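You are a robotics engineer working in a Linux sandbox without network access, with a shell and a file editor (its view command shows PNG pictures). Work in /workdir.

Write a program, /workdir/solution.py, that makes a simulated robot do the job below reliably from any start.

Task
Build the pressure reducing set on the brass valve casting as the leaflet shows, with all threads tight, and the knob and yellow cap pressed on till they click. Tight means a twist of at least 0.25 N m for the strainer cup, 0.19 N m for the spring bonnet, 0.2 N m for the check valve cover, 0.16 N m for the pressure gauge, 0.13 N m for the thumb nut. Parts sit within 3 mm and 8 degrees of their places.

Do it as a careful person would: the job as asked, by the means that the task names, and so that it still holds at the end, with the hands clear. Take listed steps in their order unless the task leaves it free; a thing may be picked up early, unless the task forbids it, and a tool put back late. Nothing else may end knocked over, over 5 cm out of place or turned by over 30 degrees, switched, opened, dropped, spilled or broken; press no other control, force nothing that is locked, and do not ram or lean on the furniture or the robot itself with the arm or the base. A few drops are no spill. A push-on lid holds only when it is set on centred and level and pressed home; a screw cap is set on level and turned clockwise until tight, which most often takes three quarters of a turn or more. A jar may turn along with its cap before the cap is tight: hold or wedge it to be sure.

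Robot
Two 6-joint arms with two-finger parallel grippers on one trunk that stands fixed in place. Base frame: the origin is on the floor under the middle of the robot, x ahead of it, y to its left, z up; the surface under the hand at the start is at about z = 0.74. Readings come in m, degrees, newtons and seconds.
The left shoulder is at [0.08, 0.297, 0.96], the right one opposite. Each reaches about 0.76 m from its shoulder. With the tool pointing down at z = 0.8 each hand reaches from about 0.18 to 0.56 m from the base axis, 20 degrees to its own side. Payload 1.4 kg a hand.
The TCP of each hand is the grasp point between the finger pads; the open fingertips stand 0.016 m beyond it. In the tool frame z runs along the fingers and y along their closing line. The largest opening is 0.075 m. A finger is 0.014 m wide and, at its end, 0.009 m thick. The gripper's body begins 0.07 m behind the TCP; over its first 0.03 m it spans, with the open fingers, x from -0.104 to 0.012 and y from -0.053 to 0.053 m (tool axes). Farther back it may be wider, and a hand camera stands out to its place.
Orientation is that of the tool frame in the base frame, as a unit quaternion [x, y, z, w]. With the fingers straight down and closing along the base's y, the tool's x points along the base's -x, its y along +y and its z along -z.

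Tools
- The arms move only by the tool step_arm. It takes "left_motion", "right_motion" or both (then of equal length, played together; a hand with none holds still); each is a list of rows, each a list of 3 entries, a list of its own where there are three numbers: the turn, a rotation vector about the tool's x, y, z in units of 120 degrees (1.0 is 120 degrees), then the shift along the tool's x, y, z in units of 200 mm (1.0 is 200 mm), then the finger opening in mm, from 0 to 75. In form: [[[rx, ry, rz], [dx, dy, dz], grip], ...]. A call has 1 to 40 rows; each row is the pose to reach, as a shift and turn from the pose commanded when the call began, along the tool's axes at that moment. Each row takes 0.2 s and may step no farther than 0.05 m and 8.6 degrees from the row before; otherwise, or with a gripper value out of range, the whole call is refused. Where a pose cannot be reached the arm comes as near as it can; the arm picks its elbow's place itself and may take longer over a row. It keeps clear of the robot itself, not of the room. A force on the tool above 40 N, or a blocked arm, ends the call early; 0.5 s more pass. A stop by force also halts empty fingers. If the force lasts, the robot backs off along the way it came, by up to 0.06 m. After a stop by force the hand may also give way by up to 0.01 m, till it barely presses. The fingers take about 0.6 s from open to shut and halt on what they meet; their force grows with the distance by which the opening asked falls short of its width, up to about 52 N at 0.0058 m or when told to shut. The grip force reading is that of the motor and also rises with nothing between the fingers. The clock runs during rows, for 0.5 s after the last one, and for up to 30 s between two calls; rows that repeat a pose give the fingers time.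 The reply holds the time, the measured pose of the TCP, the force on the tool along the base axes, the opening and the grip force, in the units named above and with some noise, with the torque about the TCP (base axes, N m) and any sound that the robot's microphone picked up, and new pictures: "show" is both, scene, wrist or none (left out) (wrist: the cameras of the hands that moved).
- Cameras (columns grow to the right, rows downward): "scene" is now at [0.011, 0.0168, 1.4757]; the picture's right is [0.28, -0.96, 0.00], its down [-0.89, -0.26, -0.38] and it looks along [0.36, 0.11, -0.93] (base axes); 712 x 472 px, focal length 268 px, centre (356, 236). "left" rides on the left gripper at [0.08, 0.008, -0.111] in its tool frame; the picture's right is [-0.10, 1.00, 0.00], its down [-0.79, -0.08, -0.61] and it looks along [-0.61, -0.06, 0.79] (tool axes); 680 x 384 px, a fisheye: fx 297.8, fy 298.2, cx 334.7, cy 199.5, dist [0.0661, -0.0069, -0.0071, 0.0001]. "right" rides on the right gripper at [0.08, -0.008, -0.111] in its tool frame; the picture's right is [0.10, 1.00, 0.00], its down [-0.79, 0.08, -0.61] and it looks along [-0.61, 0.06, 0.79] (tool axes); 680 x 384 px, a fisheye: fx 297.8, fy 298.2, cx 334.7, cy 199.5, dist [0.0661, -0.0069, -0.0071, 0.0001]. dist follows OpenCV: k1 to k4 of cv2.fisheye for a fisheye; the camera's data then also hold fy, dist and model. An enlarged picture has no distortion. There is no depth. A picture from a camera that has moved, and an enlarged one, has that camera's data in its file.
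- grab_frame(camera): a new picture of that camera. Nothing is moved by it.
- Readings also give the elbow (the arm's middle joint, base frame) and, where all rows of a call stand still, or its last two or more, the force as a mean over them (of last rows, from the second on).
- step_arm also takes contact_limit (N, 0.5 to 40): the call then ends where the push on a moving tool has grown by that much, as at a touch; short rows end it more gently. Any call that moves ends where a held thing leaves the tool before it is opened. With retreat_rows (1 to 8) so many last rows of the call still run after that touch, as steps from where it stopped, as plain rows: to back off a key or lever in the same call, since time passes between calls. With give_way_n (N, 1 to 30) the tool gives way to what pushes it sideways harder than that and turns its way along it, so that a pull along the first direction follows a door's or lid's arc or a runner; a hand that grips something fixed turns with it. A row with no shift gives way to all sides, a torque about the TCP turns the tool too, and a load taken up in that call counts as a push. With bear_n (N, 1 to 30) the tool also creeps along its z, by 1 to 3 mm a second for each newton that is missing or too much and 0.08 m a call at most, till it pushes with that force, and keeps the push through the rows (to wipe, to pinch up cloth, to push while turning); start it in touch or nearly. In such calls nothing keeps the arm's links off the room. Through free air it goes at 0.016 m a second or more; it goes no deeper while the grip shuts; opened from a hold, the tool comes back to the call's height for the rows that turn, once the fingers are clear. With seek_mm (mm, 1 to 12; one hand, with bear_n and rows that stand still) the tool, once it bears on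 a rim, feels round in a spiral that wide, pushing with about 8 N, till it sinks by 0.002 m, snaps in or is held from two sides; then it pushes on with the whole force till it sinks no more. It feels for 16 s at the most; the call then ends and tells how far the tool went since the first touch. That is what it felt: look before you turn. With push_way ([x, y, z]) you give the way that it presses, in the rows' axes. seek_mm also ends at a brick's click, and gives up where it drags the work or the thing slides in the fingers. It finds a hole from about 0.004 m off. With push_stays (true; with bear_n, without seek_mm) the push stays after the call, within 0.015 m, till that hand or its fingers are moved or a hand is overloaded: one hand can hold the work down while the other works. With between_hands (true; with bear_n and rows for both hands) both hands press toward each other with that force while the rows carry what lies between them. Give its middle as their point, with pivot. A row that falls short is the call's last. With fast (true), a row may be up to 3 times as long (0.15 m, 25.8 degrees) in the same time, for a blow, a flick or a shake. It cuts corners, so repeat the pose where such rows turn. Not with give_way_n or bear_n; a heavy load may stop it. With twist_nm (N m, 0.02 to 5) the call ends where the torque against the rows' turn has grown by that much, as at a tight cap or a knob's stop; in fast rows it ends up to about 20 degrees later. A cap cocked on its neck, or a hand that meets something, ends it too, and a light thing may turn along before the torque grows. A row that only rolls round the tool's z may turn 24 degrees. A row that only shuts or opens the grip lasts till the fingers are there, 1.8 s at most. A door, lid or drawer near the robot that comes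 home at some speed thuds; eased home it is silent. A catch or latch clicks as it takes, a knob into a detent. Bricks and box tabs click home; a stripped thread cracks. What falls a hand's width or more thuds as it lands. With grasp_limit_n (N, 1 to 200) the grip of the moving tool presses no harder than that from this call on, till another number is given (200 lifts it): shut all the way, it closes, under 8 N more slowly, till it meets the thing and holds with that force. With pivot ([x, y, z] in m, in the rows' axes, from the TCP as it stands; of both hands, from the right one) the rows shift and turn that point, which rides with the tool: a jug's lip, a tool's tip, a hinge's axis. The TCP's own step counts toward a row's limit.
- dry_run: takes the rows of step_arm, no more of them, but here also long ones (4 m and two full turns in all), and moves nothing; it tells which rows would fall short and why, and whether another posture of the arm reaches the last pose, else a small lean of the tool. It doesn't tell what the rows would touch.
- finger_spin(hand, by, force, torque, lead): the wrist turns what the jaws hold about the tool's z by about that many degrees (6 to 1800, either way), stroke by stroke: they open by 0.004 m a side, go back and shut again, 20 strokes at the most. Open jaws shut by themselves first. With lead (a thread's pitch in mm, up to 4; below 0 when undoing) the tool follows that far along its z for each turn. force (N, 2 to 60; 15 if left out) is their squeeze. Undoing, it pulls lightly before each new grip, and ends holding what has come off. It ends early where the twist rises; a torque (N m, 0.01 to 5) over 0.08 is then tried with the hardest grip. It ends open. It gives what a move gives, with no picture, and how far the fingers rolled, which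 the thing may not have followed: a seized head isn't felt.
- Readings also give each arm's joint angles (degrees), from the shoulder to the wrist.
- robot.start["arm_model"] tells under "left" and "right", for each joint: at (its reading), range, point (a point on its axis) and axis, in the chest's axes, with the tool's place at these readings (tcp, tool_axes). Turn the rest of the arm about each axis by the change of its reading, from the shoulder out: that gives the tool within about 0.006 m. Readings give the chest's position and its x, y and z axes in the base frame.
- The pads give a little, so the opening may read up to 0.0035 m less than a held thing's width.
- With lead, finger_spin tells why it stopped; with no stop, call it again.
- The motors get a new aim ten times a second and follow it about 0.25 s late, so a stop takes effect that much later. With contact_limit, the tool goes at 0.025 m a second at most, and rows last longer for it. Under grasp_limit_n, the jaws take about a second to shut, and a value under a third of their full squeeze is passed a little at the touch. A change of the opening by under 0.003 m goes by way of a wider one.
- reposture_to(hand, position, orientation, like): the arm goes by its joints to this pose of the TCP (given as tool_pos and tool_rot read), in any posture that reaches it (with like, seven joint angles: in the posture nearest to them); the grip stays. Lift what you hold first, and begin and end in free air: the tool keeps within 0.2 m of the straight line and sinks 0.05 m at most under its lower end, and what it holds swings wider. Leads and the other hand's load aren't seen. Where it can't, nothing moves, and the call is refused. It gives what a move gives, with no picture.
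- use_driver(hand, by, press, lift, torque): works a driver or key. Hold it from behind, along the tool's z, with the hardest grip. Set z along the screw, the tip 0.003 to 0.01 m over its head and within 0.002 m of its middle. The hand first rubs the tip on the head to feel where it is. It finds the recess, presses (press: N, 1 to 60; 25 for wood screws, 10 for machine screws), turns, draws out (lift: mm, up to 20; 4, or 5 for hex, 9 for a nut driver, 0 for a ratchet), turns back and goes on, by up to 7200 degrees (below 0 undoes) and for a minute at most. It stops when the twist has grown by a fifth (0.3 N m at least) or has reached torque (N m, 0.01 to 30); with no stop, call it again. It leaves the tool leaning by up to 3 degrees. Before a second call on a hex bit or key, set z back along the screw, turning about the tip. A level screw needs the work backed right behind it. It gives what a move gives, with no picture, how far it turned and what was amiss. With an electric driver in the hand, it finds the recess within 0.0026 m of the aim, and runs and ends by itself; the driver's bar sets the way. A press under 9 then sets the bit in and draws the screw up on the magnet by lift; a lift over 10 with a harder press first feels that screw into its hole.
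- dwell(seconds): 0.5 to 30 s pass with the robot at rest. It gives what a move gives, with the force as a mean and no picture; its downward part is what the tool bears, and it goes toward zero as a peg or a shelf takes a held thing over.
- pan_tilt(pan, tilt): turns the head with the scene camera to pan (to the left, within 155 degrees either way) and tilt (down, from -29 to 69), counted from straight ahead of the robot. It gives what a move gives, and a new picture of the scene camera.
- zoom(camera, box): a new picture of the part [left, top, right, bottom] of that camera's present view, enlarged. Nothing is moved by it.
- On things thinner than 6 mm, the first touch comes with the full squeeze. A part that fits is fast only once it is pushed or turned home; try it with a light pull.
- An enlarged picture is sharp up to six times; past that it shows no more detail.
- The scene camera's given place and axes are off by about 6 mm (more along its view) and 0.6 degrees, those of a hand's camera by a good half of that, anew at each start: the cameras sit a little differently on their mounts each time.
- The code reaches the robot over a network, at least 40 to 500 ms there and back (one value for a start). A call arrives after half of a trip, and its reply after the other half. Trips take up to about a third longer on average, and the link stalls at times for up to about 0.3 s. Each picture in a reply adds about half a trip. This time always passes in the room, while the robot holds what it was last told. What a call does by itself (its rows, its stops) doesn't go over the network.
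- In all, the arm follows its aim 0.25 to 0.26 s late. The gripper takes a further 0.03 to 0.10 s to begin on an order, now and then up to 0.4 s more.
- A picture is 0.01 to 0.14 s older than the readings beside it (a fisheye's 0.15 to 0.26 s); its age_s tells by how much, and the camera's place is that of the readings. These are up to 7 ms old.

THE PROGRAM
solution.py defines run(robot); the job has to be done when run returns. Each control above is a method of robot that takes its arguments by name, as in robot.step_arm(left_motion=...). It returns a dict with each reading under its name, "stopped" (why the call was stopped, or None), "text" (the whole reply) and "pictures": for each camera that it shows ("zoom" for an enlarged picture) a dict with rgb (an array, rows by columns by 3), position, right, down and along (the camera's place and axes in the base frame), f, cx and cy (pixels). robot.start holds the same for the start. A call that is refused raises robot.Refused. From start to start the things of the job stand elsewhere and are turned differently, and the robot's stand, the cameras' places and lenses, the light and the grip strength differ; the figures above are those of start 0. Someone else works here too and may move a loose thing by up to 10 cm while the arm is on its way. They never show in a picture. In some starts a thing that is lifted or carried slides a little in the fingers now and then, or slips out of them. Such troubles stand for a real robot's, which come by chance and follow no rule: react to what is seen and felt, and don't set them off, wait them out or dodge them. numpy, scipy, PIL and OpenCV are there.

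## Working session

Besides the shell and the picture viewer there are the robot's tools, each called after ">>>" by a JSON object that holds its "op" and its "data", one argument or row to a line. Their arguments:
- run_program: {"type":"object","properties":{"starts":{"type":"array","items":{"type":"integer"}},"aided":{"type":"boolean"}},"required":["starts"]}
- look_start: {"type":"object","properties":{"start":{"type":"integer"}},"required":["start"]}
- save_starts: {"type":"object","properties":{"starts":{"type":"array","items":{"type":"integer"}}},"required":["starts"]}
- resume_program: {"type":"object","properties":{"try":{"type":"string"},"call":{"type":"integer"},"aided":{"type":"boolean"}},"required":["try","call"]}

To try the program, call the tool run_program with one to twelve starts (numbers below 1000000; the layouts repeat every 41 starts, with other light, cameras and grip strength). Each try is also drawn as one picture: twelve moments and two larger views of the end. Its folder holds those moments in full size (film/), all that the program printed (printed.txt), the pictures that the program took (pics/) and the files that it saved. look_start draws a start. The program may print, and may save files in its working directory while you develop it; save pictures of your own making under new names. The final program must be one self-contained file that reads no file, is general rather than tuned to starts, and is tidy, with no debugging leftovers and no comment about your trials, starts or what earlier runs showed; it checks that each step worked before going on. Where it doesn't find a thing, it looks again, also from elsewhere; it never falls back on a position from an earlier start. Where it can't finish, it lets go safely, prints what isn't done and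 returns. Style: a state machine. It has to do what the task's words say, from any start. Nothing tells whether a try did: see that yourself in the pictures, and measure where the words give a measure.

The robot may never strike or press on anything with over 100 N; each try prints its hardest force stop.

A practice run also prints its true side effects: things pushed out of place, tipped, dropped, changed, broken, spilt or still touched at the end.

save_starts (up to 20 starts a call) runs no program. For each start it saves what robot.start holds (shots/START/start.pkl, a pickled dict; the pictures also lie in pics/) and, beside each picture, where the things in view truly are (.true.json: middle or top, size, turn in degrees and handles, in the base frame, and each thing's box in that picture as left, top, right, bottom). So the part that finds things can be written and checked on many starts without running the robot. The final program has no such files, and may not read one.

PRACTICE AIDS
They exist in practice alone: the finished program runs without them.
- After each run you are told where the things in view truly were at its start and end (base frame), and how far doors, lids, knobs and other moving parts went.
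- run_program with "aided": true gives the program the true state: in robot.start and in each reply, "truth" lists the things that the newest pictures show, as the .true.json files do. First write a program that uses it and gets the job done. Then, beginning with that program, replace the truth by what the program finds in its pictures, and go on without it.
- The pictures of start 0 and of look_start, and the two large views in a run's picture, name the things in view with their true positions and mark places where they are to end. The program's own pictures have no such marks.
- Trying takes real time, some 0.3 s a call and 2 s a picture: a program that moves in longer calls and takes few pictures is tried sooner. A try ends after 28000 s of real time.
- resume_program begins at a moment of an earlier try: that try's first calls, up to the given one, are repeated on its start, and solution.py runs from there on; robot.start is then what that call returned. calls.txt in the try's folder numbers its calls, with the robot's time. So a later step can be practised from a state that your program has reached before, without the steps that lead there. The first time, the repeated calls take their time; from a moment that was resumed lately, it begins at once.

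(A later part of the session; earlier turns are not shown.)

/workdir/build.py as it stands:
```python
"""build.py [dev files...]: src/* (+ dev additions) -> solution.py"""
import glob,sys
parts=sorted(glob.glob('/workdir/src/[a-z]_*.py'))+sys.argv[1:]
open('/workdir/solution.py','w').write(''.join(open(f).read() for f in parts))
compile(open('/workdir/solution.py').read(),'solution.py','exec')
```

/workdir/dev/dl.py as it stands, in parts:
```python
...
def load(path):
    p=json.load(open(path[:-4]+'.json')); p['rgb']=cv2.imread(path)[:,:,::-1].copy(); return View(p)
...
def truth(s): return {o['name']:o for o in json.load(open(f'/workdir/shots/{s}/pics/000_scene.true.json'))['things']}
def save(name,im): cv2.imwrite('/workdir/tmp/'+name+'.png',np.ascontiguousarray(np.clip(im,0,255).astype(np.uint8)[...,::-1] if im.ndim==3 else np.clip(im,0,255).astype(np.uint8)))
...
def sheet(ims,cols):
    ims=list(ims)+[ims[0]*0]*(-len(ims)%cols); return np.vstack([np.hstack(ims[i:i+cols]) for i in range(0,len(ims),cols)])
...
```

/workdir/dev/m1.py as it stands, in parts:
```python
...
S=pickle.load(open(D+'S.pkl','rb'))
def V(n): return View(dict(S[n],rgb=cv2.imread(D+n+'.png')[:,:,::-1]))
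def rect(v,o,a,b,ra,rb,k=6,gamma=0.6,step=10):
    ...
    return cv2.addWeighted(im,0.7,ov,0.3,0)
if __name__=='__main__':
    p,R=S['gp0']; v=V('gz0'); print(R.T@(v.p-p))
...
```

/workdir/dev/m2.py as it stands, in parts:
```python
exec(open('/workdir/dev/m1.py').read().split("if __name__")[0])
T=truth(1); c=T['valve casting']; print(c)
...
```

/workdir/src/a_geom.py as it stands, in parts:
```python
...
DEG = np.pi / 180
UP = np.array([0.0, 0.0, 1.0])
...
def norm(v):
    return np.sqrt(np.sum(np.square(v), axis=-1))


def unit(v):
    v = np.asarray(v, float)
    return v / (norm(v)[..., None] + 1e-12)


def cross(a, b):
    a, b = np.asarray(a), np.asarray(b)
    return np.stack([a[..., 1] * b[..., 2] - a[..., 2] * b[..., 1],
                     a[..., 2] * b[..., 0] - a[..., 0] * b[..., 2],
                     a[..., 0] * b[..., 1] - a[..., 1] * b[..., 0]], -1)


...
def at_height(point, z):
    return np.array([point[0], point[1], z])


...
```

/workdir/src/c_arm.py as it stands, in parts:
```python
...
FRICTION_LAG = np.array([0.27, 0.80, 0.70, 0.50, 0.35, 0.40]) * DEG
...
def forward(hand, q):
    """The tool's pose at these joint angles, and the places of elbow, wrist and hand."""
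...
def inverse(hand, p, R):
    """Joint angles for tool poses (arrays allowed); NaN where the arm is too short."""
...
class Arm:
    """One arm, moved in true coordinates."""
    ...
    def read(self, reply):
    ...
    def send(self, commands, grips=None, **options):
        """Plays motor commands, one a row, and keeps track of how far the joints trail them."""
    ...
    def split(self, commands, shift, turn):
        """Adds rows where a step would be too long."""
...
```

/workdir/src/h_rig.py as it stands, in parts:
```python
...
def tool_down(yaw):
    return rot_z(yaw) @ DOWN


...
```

View /workdir/tmp/cast_r.png

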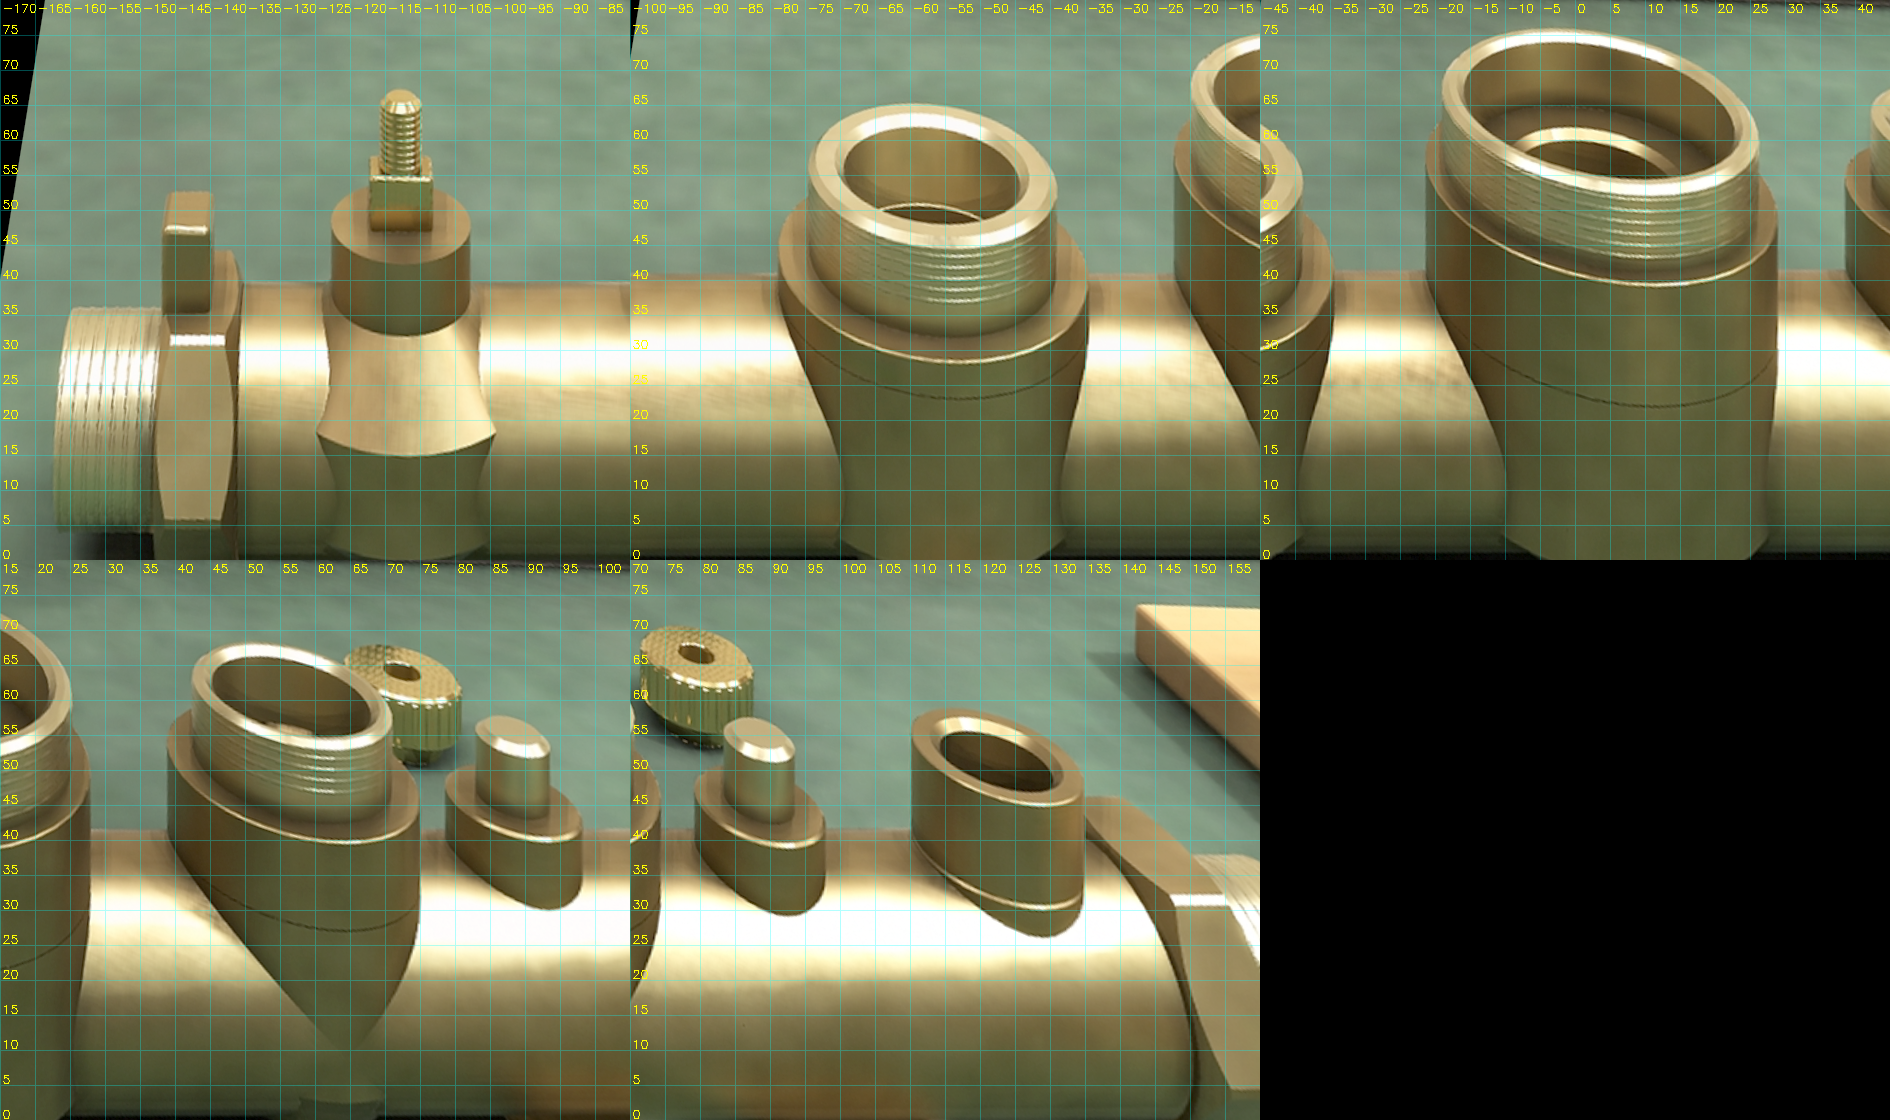

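```bash
cd /workdir && cat > dev/m3.py <<'EOF'
exec(open('/workdir/dev/m1.py').read().split("if __name__")[0])
T=truth(1); ims=[]; big=[]
for n,X in S['T'].items():
    if n.startswith('cast') or n=='stop lever': continue
    v=V(n.replace(' ','_')+'0'); d=unit(at_height(X-v.p,0)); a=cross(d,UP)
    z0=T[n]['foot_top_z'][0] if n in T else 0.74; H=T[n]['size'][2] if n in T else 0.03
    print(n,T[n]['size'] if n in T else '',z0,'elev',np.degrees(np.arctan2(v.p[2]-X[2],norm((v.p-X)[:2]))))
    if H>0.05 or n=='gauge':
        im=rect(v,at_height(X,z0),a,UP,(-30,30),(-20,85),8,0.8,5); cv2.putText(im,n,(30,40),0,0.6,(255,0,255),2); big.append(im)
    else:
        im=rect(v,at_height(X,z0),a,UP,(-25,25),(-15,50),8,0.8,5); cv2.putText(im,n,(30,40),0,0.6,(255,0,255),2); ims.append(im)
save('parts_r1',sheet(ims,5)); save('parts_r2',sheet(big,4))
EOF
python3 dev/m3.py
```

```text
strainer mesh [0.023, 0.023, 0.06] 0.764 elev 29.98282874963131
cup seal [0.042, 0.042, 0.004] 0.764 elev 30.546787069785797
reducer cartridge [0.022, 0.022, 0.033] 0.74 elev 30.131287944449983
diaphragm [0.035, 0.035, 0.014] 0.764 elev 30.65620915818444
slip ring [0.035, 0.035, 0.011] 0.74 elev 31.491541335494386
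coil spring [0.026, 0.026, 0.04] 0.754 elev 36.196857465752515
spring plate [0.027, 0.027, 0.019] 0.754 elev 29.25820089766192
check valve [0.02, 0.02, 0.036] 0.754 elev 29.58252835343195
fibre washer [0.032, 0.032, 0.004] 0.764 elev 29.21763655408388
strainer cup [0.043, 0.043, 0.061] 0.754 elev 29.851873461999933
spring bonnet [0.05, 0.05, 0.073] 0.754 elev 28.864957556240466
setting knob [0.033, 0.033, 0.018] 0.74 elev 30.46651265422008
check valve cover [0.032, 0.032, 0.027] 0.74 elev 34.934700309598995
test point cap [0.016, 0.016, 0.017] 0.74 elev 45.688936773039835
gauge  0.74 elev 28.71535676534961
nut  0.74 elev 30.639989594326384
```

View /workdir/tmp/parts_r1.png

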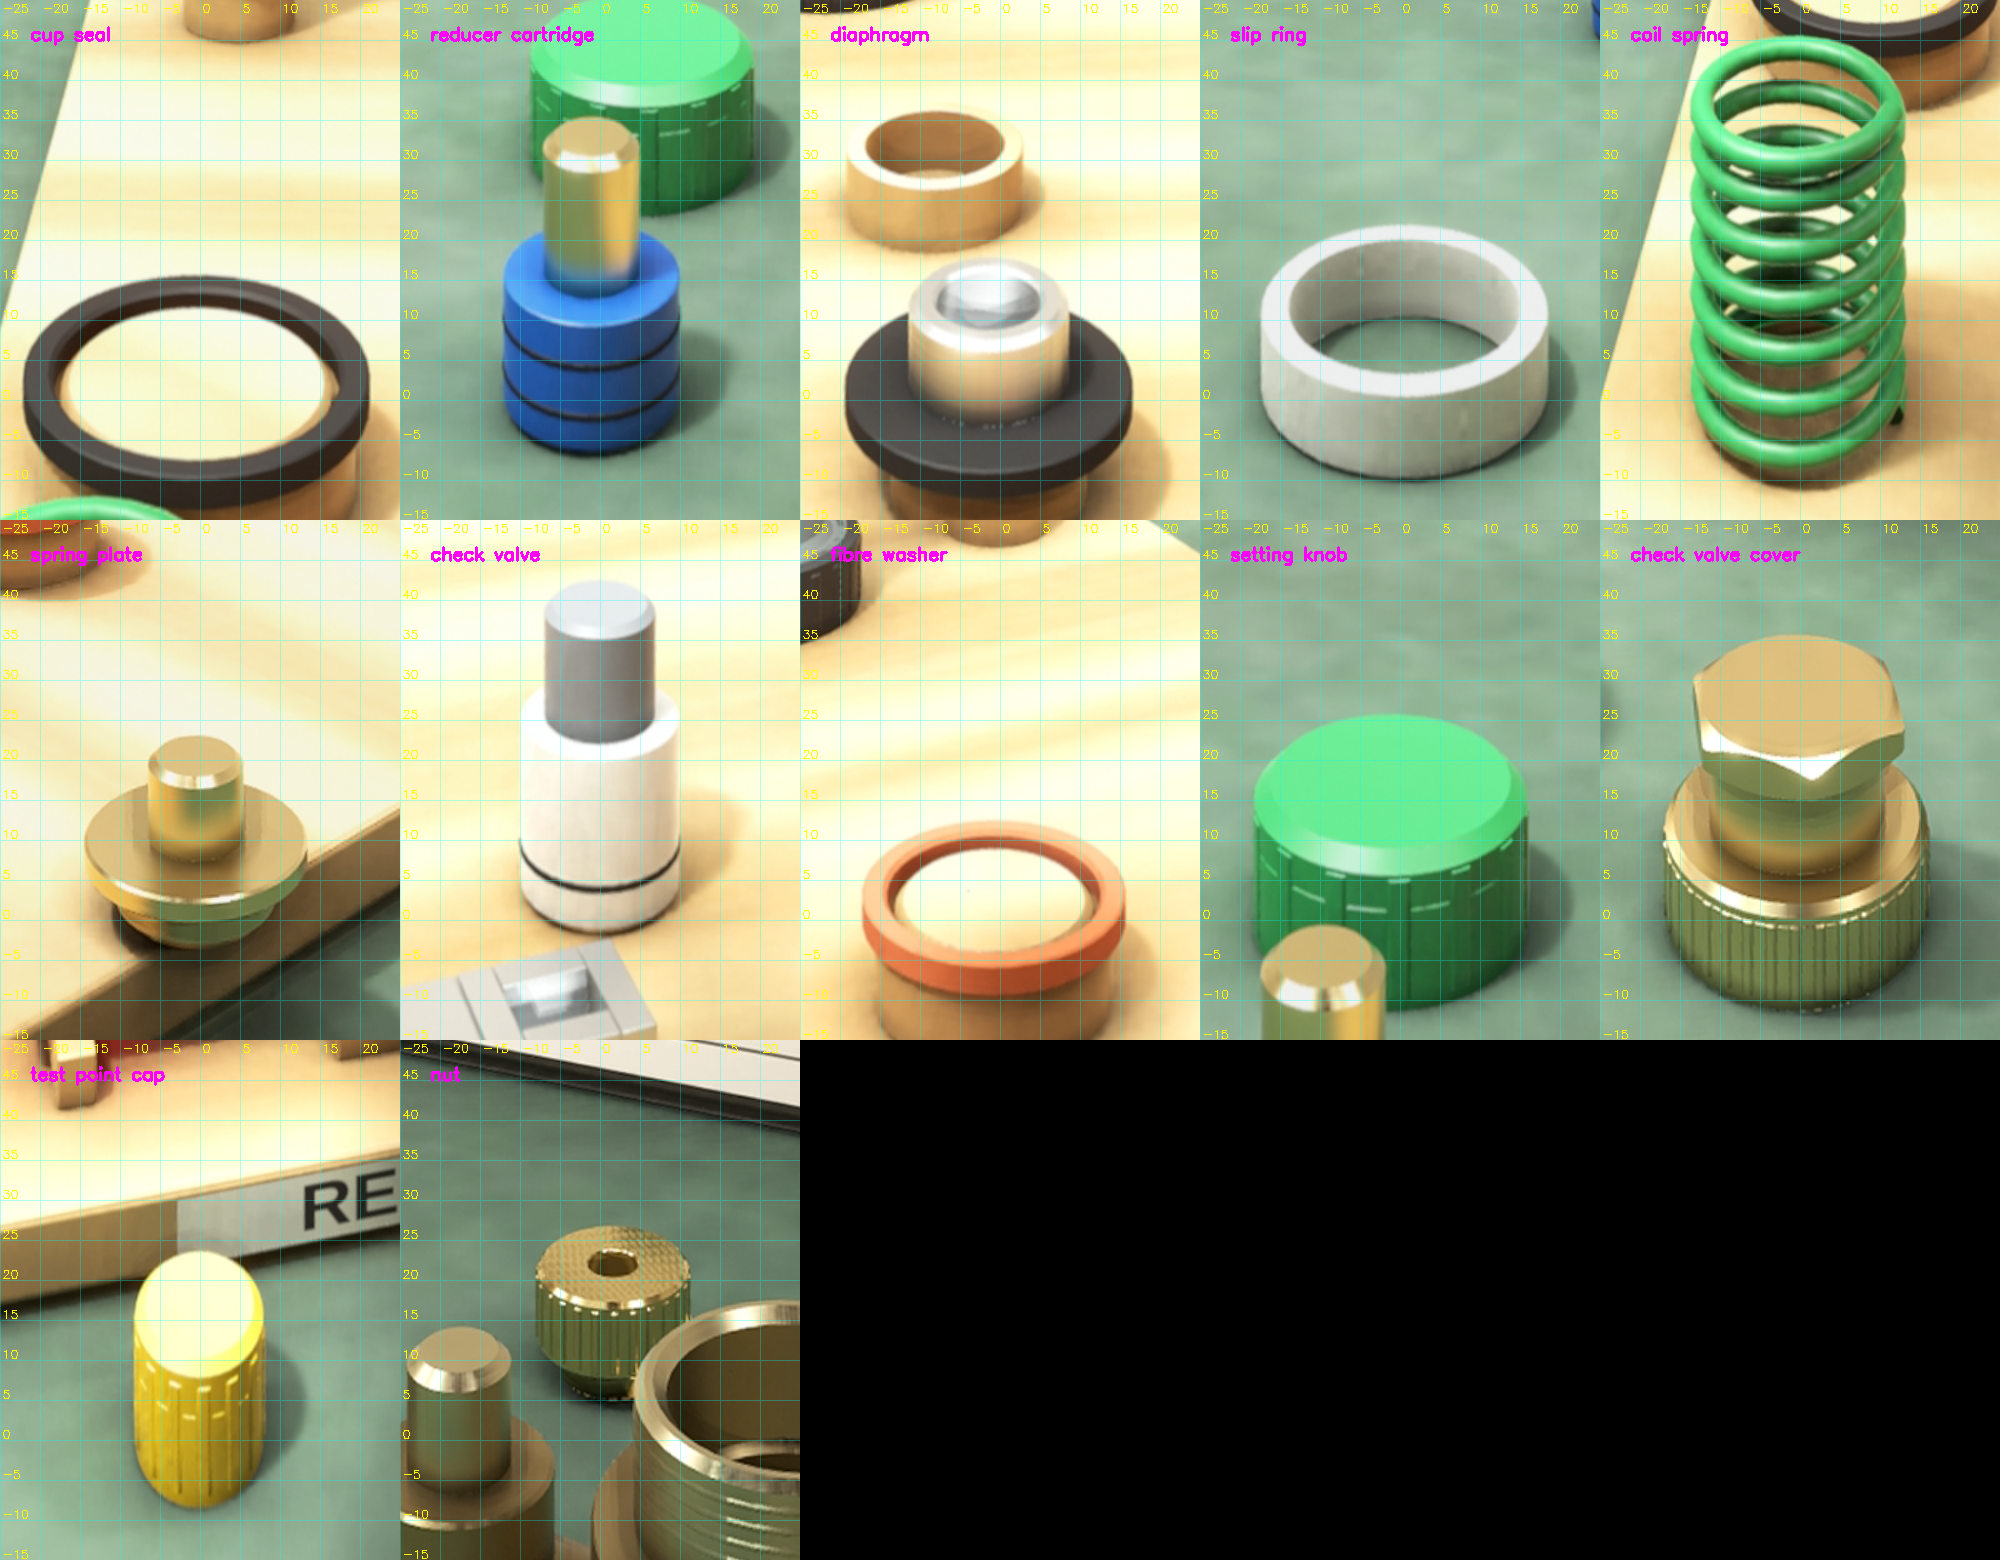

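View /workdir/tmp/parts_r2.png

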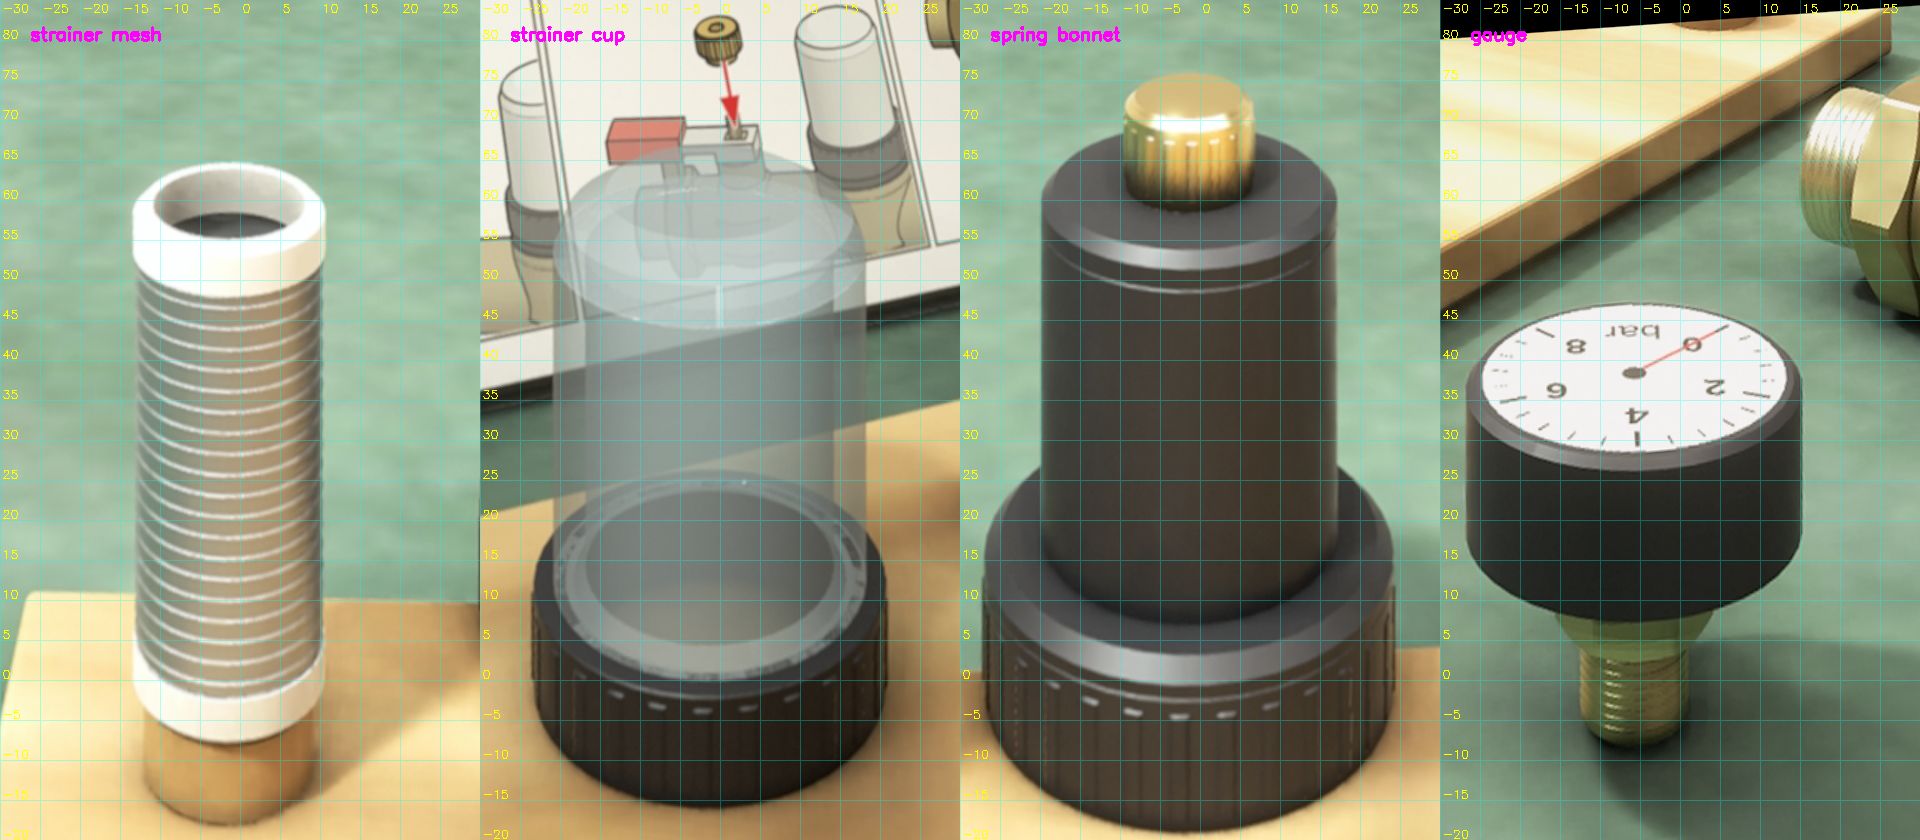

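```bash
cd /workdir
cat > dev/h.py <<'EOF'


# ---- dev harness
import pickle, time, sys, io, os
np.set_printoptions(precision=2,suppress=True,linewidth=220)
class Counted:
    def __init__(self,robot,n=0): self.__dict__.update(r=robot,n=n,start=robot.start,Refused=robot.Refused,last=robot.start,t=robot.start.get('t',0),truth={})
    def __getattr__(self,k):
        f=getattr(self.r,k)
        def g(**kw):
            self.n+=1; rep=f(**kw); self.last=rep; self.t=rep.get('t',self.t)
            for o in rep.get('truth') or []: self.truth[o['name']]=o
            return rep
        return g
class _P(pickle.Pickler):
    def persistent_id(self,o):
        if isinstance(o,Counted): return 'robot'
        if isinstance(o,type) and globals().get(o.__name__) is o: return 'class:'+o.__name__
        if 'KINDS' in globals():
            for k,v in KINDS.items():
                if o is v: return 'kind:'+k
class _U(pickle.Unpickler):
    def persistent_load(self,k): return self.robot if k=='robot' else (KINDS[k[5:]] if k.startswith('kind:') else globals()[k[6:]])
    def find_class(self,m,n):
        return globals()[n] if n in globals() and isinstance(globals()[n],type) else super().find_class(m,n)
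def stash(robot,obj,tag=''):
    with open(f'st_{robot.n}.pkl','wb') as f: _P(f).dump(obj)
    print(f'[stash {robot.n} t={robot.t:.0f} {tag}]')
def unstash(robot,folder,n):
    with open(f'/workdir/runs/{folder}/st_{n}.pkl','rb') as f:
        u=_U(f); u.robot=robot; robot.n=n; return u.load()
def keep(name,v):
    cv2.imwrite(name+'.png',v.rgb[:,:,::-1])
    import json
    json.dump(dict(position=v.p.tolist(),right=v.R[:,0].tolist(),down=v.R[:,1].tolist(),along=v.R[:,2].tolist(),f=v.f[0],fy=v.f[1],cx=v.centre[0],cy=v.centre[1],**({} if v.dist is None else dict(dist=v.dist.tolist(),model='fisheye'))),open(name+'.json','w'))
EOF
cat > dev/x_fric.py <<'EOF'
def run(robot):
    robot=Counted(robot); arm=Arm(robot,'right'); L={}
    def go(tag,rows,**kw):
        r=arm.send(rows,**kw); L.setdefault(tag,[]).append((rows[-1].copy(),arm.q.copy(),arm.force,robot.t)); return r
    rng=np.random.default_rng(0)
    for k,(p,yaw) in enumerate((((0.40,-0.2,0.9),0),((0.30,-0.3,0.87),60))):
        q0=inverse('right',np.array(p),tool_down(yaw*DEG))
        go(f'to{k}',arm.split([q0],0.045,8*DEG))
        for a in np.r_[np.arange(0,2.01,0.2),np.arange(1.8,-2.01,-0.2),np.arange(-1.8,0.01,0.2)]:
            go(f'tri{k}',[q0+a*DEG])
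        go(f'wait{k}',[q0]*5);go(f'wait{k}',[q0]*5)
        for i in range(10):
            t=q0+rng.normal(size=6)*0.2*DEG
            go(f'uni{k}',[t-2.6*FRICTION_LAG-0.4*DEG]*2+[t-1.0*FRICTION_LAG,t-0.4*FRICTION_LAG,t])
        for i in range(10):
            t=q0+rng.normal(size=6)*0.2*DEG
            go(f'dit{k}',[t+a*FRICTION_LAG for a in (2.2,-2.0,1.8,-1.6,1.4,-1.2,1.0,-0.8,0.5,0)])
        for i in range(8):
            t=q0+rng.normal(size=6)*0.2*DEG
            go(f'far{k}',[t-(4+i%2*3)*DEG*(1-j/5) for j in (0,0,1,2,3,4,5)])
    pickle.dump(L,open('L.pkl','wb')); print(robot.n,robot.t)
EOF
python3 build.py dev/h.py dev/x_fric.py
```

```text
(no output)
```

>>> {"op": "run_program", "data": {
  "starts": [1,2]
}}

```text
start 1: the program crashed; ended at 83 s after 65 calls; force stops 0; side effects: none; picture: runs/009_start1/film.png
truly, at the start (base frame, m): valve casting middle [0.465, -0.198, 0.773], turned 86.0 degrees; strainer mesh middle [0.552, 0.32, 0.794], turned -90.0 degrees; cup seal middle [0.414, 0.32, 0.766], turned -90.0 degrees; reducer cartridge middle [0.48, 0.389, 0.757], turned 51.0 degrees; diaphragm middle [0.414, 0.25, 0.771], turned -90.0 degrees; slip ring middle [0.372, 0.4, 0.745], turned -157.0 degrees; coil spring middle [0.339, 0.325, 0.774], turned -102.0 degrees; spring plate middle [0.363, 0.013, 0.763], turned -54.0 degrees; check valve middle [0.387, 0.182, 0.772], turned -28.0 degrees; fibre washer middle [0.414, 0.11, 0.766], turned -90.0 degrees; stop lever middle [0.35, 0.224, 0.766], turned -90.0 degrees; strainer cup middle [0.541, 0.098, 0.785], turned 9.0 degrees; spring bonnet middle [0.58, 0.261, 0.791], turned 46.0 degrees; setting knob middle [0.538, 0.394, 0.749], turned 76.0 degrees;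 check valve cover middle [0.352, -0.162, 0.753], turned 94.0 degrees; test point cap middle [0.3, 0.236, 0.748], turned 105.0 degrees
truly, at the end (base frame, m): valve casting middle [0.465, -0.198, 0.773], turned 86.0 degrees; strainer mesh middle [0.552, 0.32, 0.794], turned -90.0 degrees; cup seal middle [0.414, 0.32, 0.766], turned -90.0 degrees; reducer cartridge middle [0.48, 0.389, 0.757], turned 51.0 degrees; diaphragm middle [0.414, 0.25, 0.771], turned -90.0 degrees; slip ring middle [0.372, 0.4, 0.745], turned -157.0 degrees; coil spring middle [0.339, 0.325, 0.774], turned -102.0 degrees; spring plate middle [0.363, 0.013, 0.763], turned -54.0 degrees; check valve middle [0.387, 0.182, 0.772], turned -28.0 degrees; fibre washer middle [0.414, 0.11, 0.766], turned -90.0 degrees; stop lever middle [0.35, 0.224, 0.766], turned -90.0 degrees; strainer cup middle [0.541, 0.098, 0.785], turned 9.0 degrees; spring bonnet middle [0.58, 0.261, 0.791], turned 46.0 degrees; setting knob middle [0.538, 0.394, 0.749], turned 76.0 degrees; check valve cover middle [0.352, -0.162, 0.753], turned 94.0 degrees; test point cap middle [0.3, 0.236, 0.748], turned 105.0 degrees
Traceback (most recent call last):
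  File "solution.py", line 838, in run
    go(f'far{k}',[t-(4+i%2*3)*DEG*(1-j/5) for j in (0,0,1,2,3,4,5)])
    ~~^^^^^^^^^^^^^^^^^^^^^^^^^^^^^^^^^^^^^^^^^^^^^^^^^^^^^^^^^^^^^^
  File "solution.py", line 822, in go
    r=arm.send(rows,**kw); L.setdefault(tag,[]).append((rows[-1].copy(),arm.q.copy(),arm.force,robot.t)); return r
  File "solution.py", line 632, in send
    reply = self.robot.step_arm(**{self.hand + "_motion": rows}, **options)
  File "solution.py", line 794, in g
    self.n+=1; rep=f(**kw); self.last=rep; self.t=rep.get('t',self.t)
                   ~^^^^^^
Refused: row 1 steps farther than a row can; nothing moved

start 2: the program crashed; ended at 86 s after 65 calls; force stops 0; side effects: none; picture: runs/009_start2/film.png
truly, at the start (base frame, m): valve casting middle [0.342, -0.32, 0.773], turned -90.0 degrees; strainer mesh middle [0.452, 0.22, 0.794], turned -90.0 degrees; cup seal middle [0.314, 0.22, 0.766], turned -90.0 degrees; reducer cartridge middle [0.357, 0.156, 0.771], turned 92.0 degrees; diaphragm middle [0.314, 0.15, 0.771], turned -90.0 degrees; slip ring middle [0.413, -0.079, 0.759], turned -107.0 degrees; coil spring middle [0.468, -0.195, 0.76], turned 34.0 degrees; spring plate middle [0.194, 0.18, 0.749], turned -71.0 degrees; check valve middle [0.402, -0.199, 0.758], turned -178.0 degrees; fibre washer middle [0.314, 0.01, 0.766], turned -90.0 degrees; stop lever middle [0.25, 0.124, 0.766], turned -90.0 degrees; strainer cup middle [0.517, 0.186, 0.771], turned -40.0 degrees; spring bonnet middle [0.399, 0.094, 0.791], turned -109.0 degrees; setting knob middle [0.245, -0.148, 0.749], turned -142.0 degrees; check valve cover middle [0.223, -0.268, 0.753], turned 47.0 degrees; test point cap middle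 [0.279, -0.221, 0.748], turned 123.0 degrees
truly, at the end (base frame, m): valve casting middle [0.342, -0.32, 0.773], turned -90.0 degrees; strainer mesh middle [0.452, 0.22, 0.794], turned -90.0 degrees; cup seal middle [0.314, 0.22, 0.766], turned -90.0 degrees; reducer cartridge middle [0.357, 0.156, 0.771], turned 92.0 degrees; diaphragm middle [0.314, 0.15, 0.771], turned -90.0 degrees; slip ring middle [0.413, -0.079, 0.759], turned -107.0 degrees; coil spring middle [0.468, -0.195, 0.76], turned 34.0 degrees; spring plate middle [0.194, 0.18, 0.749], turned -71.0 degrees; check valve middle [0.402, -0.199, 0.758], turned -178.0 degrees; fibre washer middle [0.314, 0.01, 0.766], turned -90.0 degrees; stop lever middle [0.25, 0.124, 0.766], turned -90.0 degrees; strainer cup middle [0.517, 0.186, 0.771], turned -40.0 degrees; spring bonnet middle [0.399, 0.094, 0.791], turned -109.0 degrees; setting knob middle [0.245, -0.148, 0.749], turned -142.0 degrees; check valve cover middle [0.223, -0.268, 0.753], turned 47.0 degrees; test point cap middle [0.279, -0.221, 0.748], turned 123.0 degrees
Traceback (most recent call last):
  File "solution.py", line 838, in run
    go(f'far{k}',[t-(4+i%2*3)*DEG*(1-j/5) for j in (0,0,1,2,3,4,5)])
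    ~~^^^^^^^^^^^^^^^^^^^^^^^^^^^^^^^^^^^^^^^^^^^^^^^^^^^^^^^^^^^^^^
  File "solution.py", line 822, in go
    r=arm.send(rows,**kw); L.setdefault(tag,[]).append((rows[-1].copy(),arm.q.copy(),arm.force,robot.t)); return r
  File "solution.py", line 632, in send
    reply = self.robot.step_arm(**{self.hand + "_motion": rows}, **options)
  File "solution.py", line 794, in g
    self.n+=1; rep=f(**kw); self.last=rep; self.t=rep.get('t',self.t)
                   ~^^^^^^
Refused: row 1 steps farther than a row can; nothing moved
```

```bash
cd /workdir && sed -i 's/r=arm.send(rows,\*\*kw);/r=arm.send(arm.split(rows,0.045,8*DEG),**kw);/' dev/x_fric.py && python3 build.py dev/h.py dev/x_fric.py
```

```text
(no output)
```

>>> {"op": "run_program", "data": {
  "starts": [1,2]
}}

```text
start 1: the program ran to its end; ended at 206 s after 144 calls; force stops 0; side effects: none; picture: runs/010_start1/film.png
truly, at the start (base frame, m): valve casting middle [0.465, -0.198, 0.773], turned 86.0 degrees; strainer mesh middle [0.552, 0.32, 0.794], turned -90.0 degrees; cup seal middle [0.414, 0.32, 0.766], turned -90.0 degrees; reducer cartridge middle [0.48, 0.389, 0.757], turned 51.0 degrees; diaphragm middle [0.414, 0.25, 0.771], turned -90.0 degrees; slip ring middle [0.372, 0.4, 0.745], turned -157.0 degrees; coil spring middle [0.339, 0.325, 0.774], turned -102.0 degrees; spring plate middle [0.363, 0.013, 0.763], turned -54.0 degrees; check valve middle [0.387, 0.182, 0.772], turned -28.0 degrees; fibre washer middle [0.414, 0.11, 0.766], turned -90.0 degrees; stop lever middle [0.35, 0.224, 0.766], turned -90.0 degrees; strainer cup middle [0.541, 0.098, 0.785], turned 9.0 degrees; spring bonnet middle [0.58, 0.261, 0.791], turned 46.0 degrees; setting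 knob middle [0.538, 0.394, 0.749], turned 76.0 degrees; check valve cover middle [0.352, -0.162, 0.753], turned 94.0 degrees; test point cap middle [0.3, 0.236, 0.748], turned 105.0 degrees
truly, at the end (base frame, m): valve casting middle [0.465, -0.198, 0.773], turned 86.0 degrees; strainer mesh middle [0.552, 0.32, 0.794], turned -90.0 degrees; cup seal middle [0.414, 0.32, 0.766], turned -90.0 degrees; reducer cartridge middle [0.48, 0.389, 0.757], turned 51.0 degrees; diaphragm middle [0.414, 0.25, 0.771], turned -90.0 degrees; slip ring middle [0.372, 0.4, 0.745], turned -157.0 degrees; coil spring middle [0.339, 0.325, 0.774], turned -102.0 degrees; spring plate middle [0.363, 0.013, 0.763], turned -54.0 degrees; check valve middle [0.387, 0.182, 0.772], turned -28.0 degrees; fibre washer middle [0.414, 0.11, 0.766], turned -90.0 degrees; stop lever middle [0.35, 0.224, 0.766], turned -90.0 degrees; strainer cup middle [0.541, 0.098, 0.785], turned 9.0 degrees; spring bonnet middle [0.58, 0.261, 0.791], turned 46.0 degrees; setting knob middle [0.538, 0.394, 0.749], turned 76.0 degrees; check valve cover middle [0.352, -0.162, 0.753], turned 94.0 degrees; test point cap middle [0.3, 0.236, 0.748], turned 105.0 degrees
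144 205.9

start 2: the program ran to its end; ended at 216 s after 144 calls; force stops 0; side effects: none; picture: runs/010_start2/film.png
truly, at the start (base frame, m): valve casting middle [0.342, -0.32, 0.773], turned -90.0 degrees; strainer mesh middle [0.452, 0.22, 0.794], turned -90.0 degrees; cup seal middle [0.314, 0.22, 0.766], turned -90.0 degrees; reducer cartridge middle [0.357, 0.156, 0.771], turned 92.0 degrees; diaphragm middle [0.314, 0.15, 0.771], turned -90.0 degrees; slip ring middle [0.413, -0.079, 0.759], turned -107.0 degrees; coil spring middle [0.468, -0.195, 0.76], turned 34.0 degrees; spring plate middle [0.194, 0.18, 0.749], turned -71.0 degrees; check valve middle [0.402, -0.199, 0.758], turned -178.0 degrees; fibre washer middle [0.314, 0.01, 0.766], turned -90.0 degrees; stop lever middle [0.25, 0.124, 0.766], turned -90.0 degrees; strainer cup middle [0.517, 0.186, 0.771], turned -40.0 degrees; spring bonnet middle [0.399, 0.094, 0.791], turned -109.0 degrees; setting knob middle [0.245, -0.148, 0.749], turned -142.0 degrees; check valve cover middle [0.223, -0.268, 0.753], turned 47.0 degrees; test point cap middle [0.279, -0.221, 0.748], turned 123.0 degrees
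truly, at the end (base frame, m): valve casting middle [0.342, -0.32, 0.773], turned -90.0 degrees; strainer mesh middle [0.452, 0.22, 0.794], turned -90.0 degrees; cup seal middle [0.314, 0.22, 0.766], turned -90.0 degrees; reducer cartridge middle [0.357, 0.156, 0.771], turned 92.0 degrees; diaphragm middle [0.314, 0.15, 0.771], turned -90.0 degrees; slip ring middle [0.413, -0.079, 0.759], turned -107.0 degrees; coil spring middle [0.468, -0.195, 0.76], turned 34.0 degrees; spring plate middle [0.194, 0.18, 0.749], turned -71.0 degrees; check valve middle [0.402, -0.199, 0.758], turned -178.0 degrees; fibre washer middle [0.314, 0.01, 0.766], turned -90.0 degrees; stop lever middle [0.25, 0.124, 0.766], turned -90.0 degrees; strainer cup middle [0.517, 0.186, 0.771], turned -40.0 degrees; spring bonnet middle [0.399, 0.094, 0.791], turned -109.0 degrees; setting knob middle [0.245, -0.148, 0.749], turned -142.0 degrees; check valve cover middle [0.223, -0.268, 0.753], turned 47.0 degrees; test point cap middle [0.279, -0.221, 0.748], turned 123.0 degrees
144 215.8
```

```bash
cd /workdir && cat >> dev/dl.py <<'EOF'
def plot(series,w=330,h=250,title=''):
    im=np.full((h,w,3),255,np.uint8); A=np.concatenate([np.c_[x,y] for x,y in series]); lo,hi=A.min(0),A.max(0); hi=hi+1e-9
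    f=lambda x,y:np.c_[30+(np.asarray(x)-lo[0])/(hi[0]-lo[0])*(w-40),h-20-(np.asarray(y)-lo[1])/(hi[1]-lo[1])*(h-40)].astype(np.int32)
    cv2.polylines(im,[f([lo[0],hi[0]],[0,0]),f([0,0],[lo[1],hi[1]])],False,(200,200,200))
    for k,(x,y) in enumerate(series):
        c=[(200,0,0),(0,0,220),(0,150,0),(200,0,200),(0,150,150),(0,0,0)][k%6]; cv2.polylines(im,[f(x,y)],False,c,1,cv2.LINE_AA)
        for u in f(x,y): cv2.circle(im,tuple(map(int,u)),2,c,-1)
    for t,u in ((f'{hi[1]:.2f} {title}',(2,12)),(f'{lo[1]:.2f}',(2,h-22)),(f'{lo[0]:.2f}',(25,h-5)),(f'{hi[0]:.2f}',(w-45,h-5))): cv2.putText(im,t,u,0,0.4,(0,0,0),1)
    return im
EOF
cat > dev/t6.py <<'EOF'
exec(open('/workdir/dev/dl.py').read())
ims=[]
for s in (1,2):
    L=pickle.load(open(f'/workdir/runs/010_start{s}/L.pkl','rb'))
    A={k:(np.array([r[0] for r in v])/DEG,np.array([r[1] for r in v])/DEG) for k,v in L.items()}
    for j in range(6): ims.append(plot([(A[f'tri{k}'][0][:,j]-A[f'tri{k}'][0][0,j],A[f'tri{k}'][1][:,j]-A[f'tri{k}'][0][0,j]) for k in (0,1)],title=f's{s} j{j}'))
    for k in (0,1):
        for t in ('wait','uni','dit','far'):
            c,q=A[f'{t}{k}']; e=c-q
            P=np.array([forward('right',b*DEG)[0]-forward('right',a*DEG)[0] for a,b in zip(c,q)])*1000
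            print(s,k,t,'lag',e.mean(0),'sd',e.std(0),'mm',P.mean(0),P.std(0))
save('fric',sheet(ims,6))
EOF
python3 dev/t6.py
```

```text
1 0 wait lag [0.19 0.57 0.08 0.18 0.45 0.43] sd [0.   0.01 0.02 0.01 0.   0.  ] mm [ 2.35 -2.3   3.4 ] [0.05 0.   0.  ]
1 0 uni lag [0.23 0.76 0.07 0.5  0.31 0.25] sd [0.12 0.22 0.33 0.28 0.1  0.17] mm [ 3.72 -1.62  4.28] [1.02 1.01 0.71]
1 0 dit lag [-0.05 -0.19  0.08 -0.08  0.05  0.02] sd [0.1  0.23 0.32 0.2  0.06 0.15] mm [-0.18  0.08 -0.78] [0.83 0.6  0.9 ]
1 0 far lag [0.26 0.64 0.36 0.43 0.41 0.32] sd [0.18 0.17 0.3  0.16 0.12 0.23] mm [ 4.91 -1.91  4.74] [0.75 1.2  0.51]
1 1 wait lag [0.2  0.35 0.18 0.29 0.35 0.46] sd [0.05 0.02 0.01 0.01 0.08 0.05] mm [ 3.3  -1.6   2.05] [0.1  0.   0.05]
1 1 uni lag [0.18 0.4  0.33 0.46 0.41 0.18] sd [0.11 0.18 0.22 0.17 0.12 0.12] mm [ 4.77 -1.36  2.71] [0.91 0.36 0.54]
1 1 dit lag [ 0.02  0.01 -0.02 -0.15 -0.04  0.04] sd [0.15 0.23 0.21 0.26 0.1  0.24] mm [-0.71 -0.11  0.02] [0.95 0.73 0.94]
1 1 far lag [0.33 0.51 0.36 0.37 0.36 0.26] sd [0.32 0.21 0.2  0.21 0.09 0.35] mm [ 4.81 -1.87  3.29] [1.01 1.5  0.59]
2 0 wait lag [0.3  0.46 0.2  0.42 0.39 0.31] sd [0.01 0.01 0.02 0.01 0.   0.01] mm [ 3.95 -2.35  3.05] [0.05 0.05 0.05]
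2 0 uni lag [0.25 0.72 0.21 0.52 0.43 0.43] sd [0.1  0.06 0.18 0.18 0.11 0.13] mm [ 4.57 -2.04  4.53] [0.6  0.64 0.74]
2 0 dit lag [ 0.04 -0.12 -0.12  0.05 -0.04  0.12] sd [0.1  0.14 0.18 0.11 0.07 0.06] mm [-0.49 -0.34 -1.14] [0.52 0.61 0.59]
2 0 far lag [0.28 0.72 0.33 0.48 0.36 0.43] sd [0.1  0.2  0.2  0.17 0.09 0.1 ] mm [ 5.   -1.91  5.02] [0.43 0.52 0.75]
2 1 wait lag [0.17 0.24 0.22 0.65 0.3  0.17] sd [0.   0.01 0.01 0.   0.   0.  ] mm [ 4.65 -1.    1.6 ] [0.05 0.   0.  ]
2 1 uni lag [0.38 0.42 0.43 0.44 0.22 0.57] sd [0.09 0.13 0.11 0.06 0.07 0.13] mm [ 5.56 -1.72  3.09] [0.42 0.49 0.27]
2 1 dit lag [ 0.05 -0.15 -0.04 -0.03 -0.03  0.02] sd [0.09 0.21 0.11 0.18 0.06 0.14] mm [-0.6  -0.23 -0.69] [0.78 0.28 0.69]
2 1 far lag [0.33 0.33 0.55 0.39 0.45 0.43] sd [0.2  0.25 0.13 0.14 0.14 0.13] mm [ 5.91 -2.09  3.31] [0.79 0.88 0.75]
```

View /workdir/tmp/fric.png

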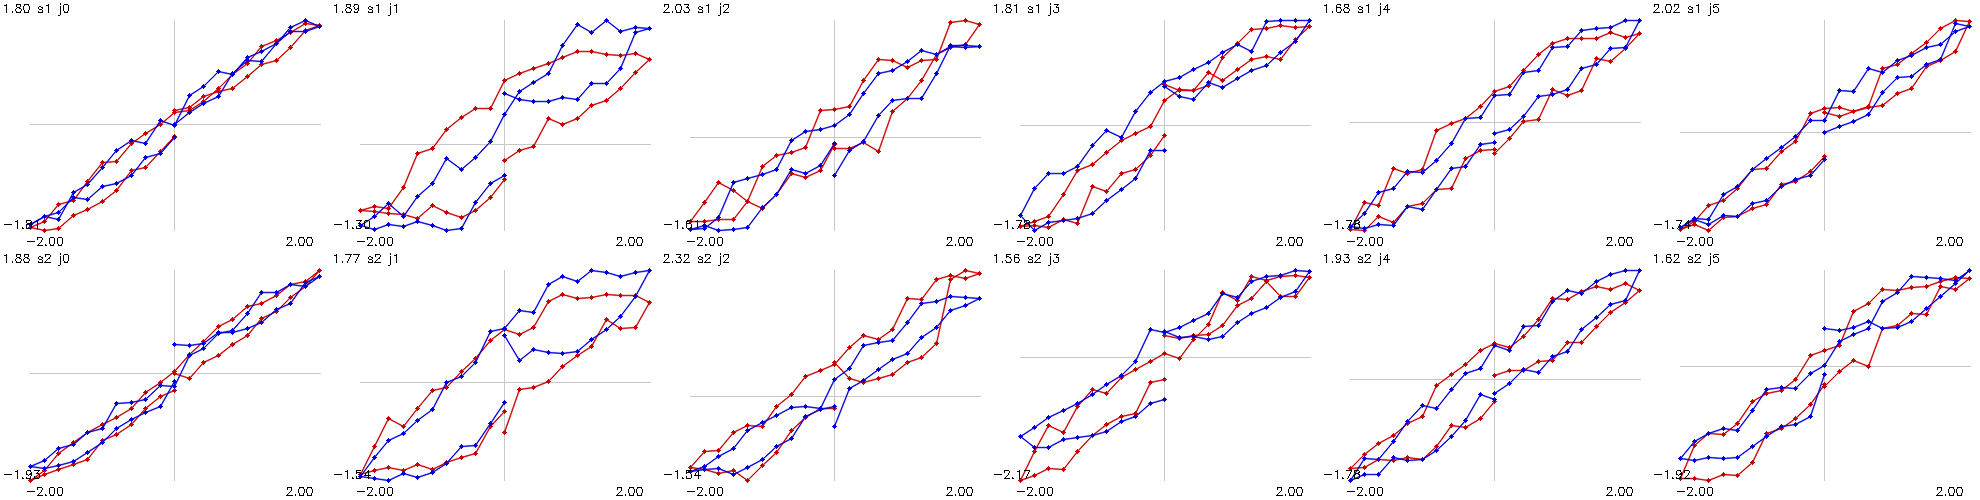

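```bash
cd /workdir && cat > dev/t7.py <<'EOF'
exec(open('/workdir/dev/dl.py').read())
ims=[]
for s in (1,2):
    L=pickle.load(open(f'/workdir/runs/010_start{s}/L.pkl','rb'))
    for k in (0,1):
        for t in ('tri','dit','uni'):
            c=np.array([r[0] for r in L[f'{t}{k}']]); q=np.array([r[1] for r in L[f'{t}{k}']])
            P=np.array([forward('right',b)[0]-forward('right',a)[0] for a,b in zip(c,q)])*1000
            ims.append(plot([(np.arange(len(P)),P[:,j]-(P[:,j].mean() if t=='uni' else 0)) for j in range(3)],title=f's{s} {t}{k}'))
save('fric',sheet(ims,6))
EOF
python3 dev/t7.py; head -5 runs/010_start1/calls.txt
```

```text
1 1.7 s step_arm
2 2.5 s step_arm
3 3.4 s step_arm
4 4.2 s step_arm
5 5.0 s step_arm
```

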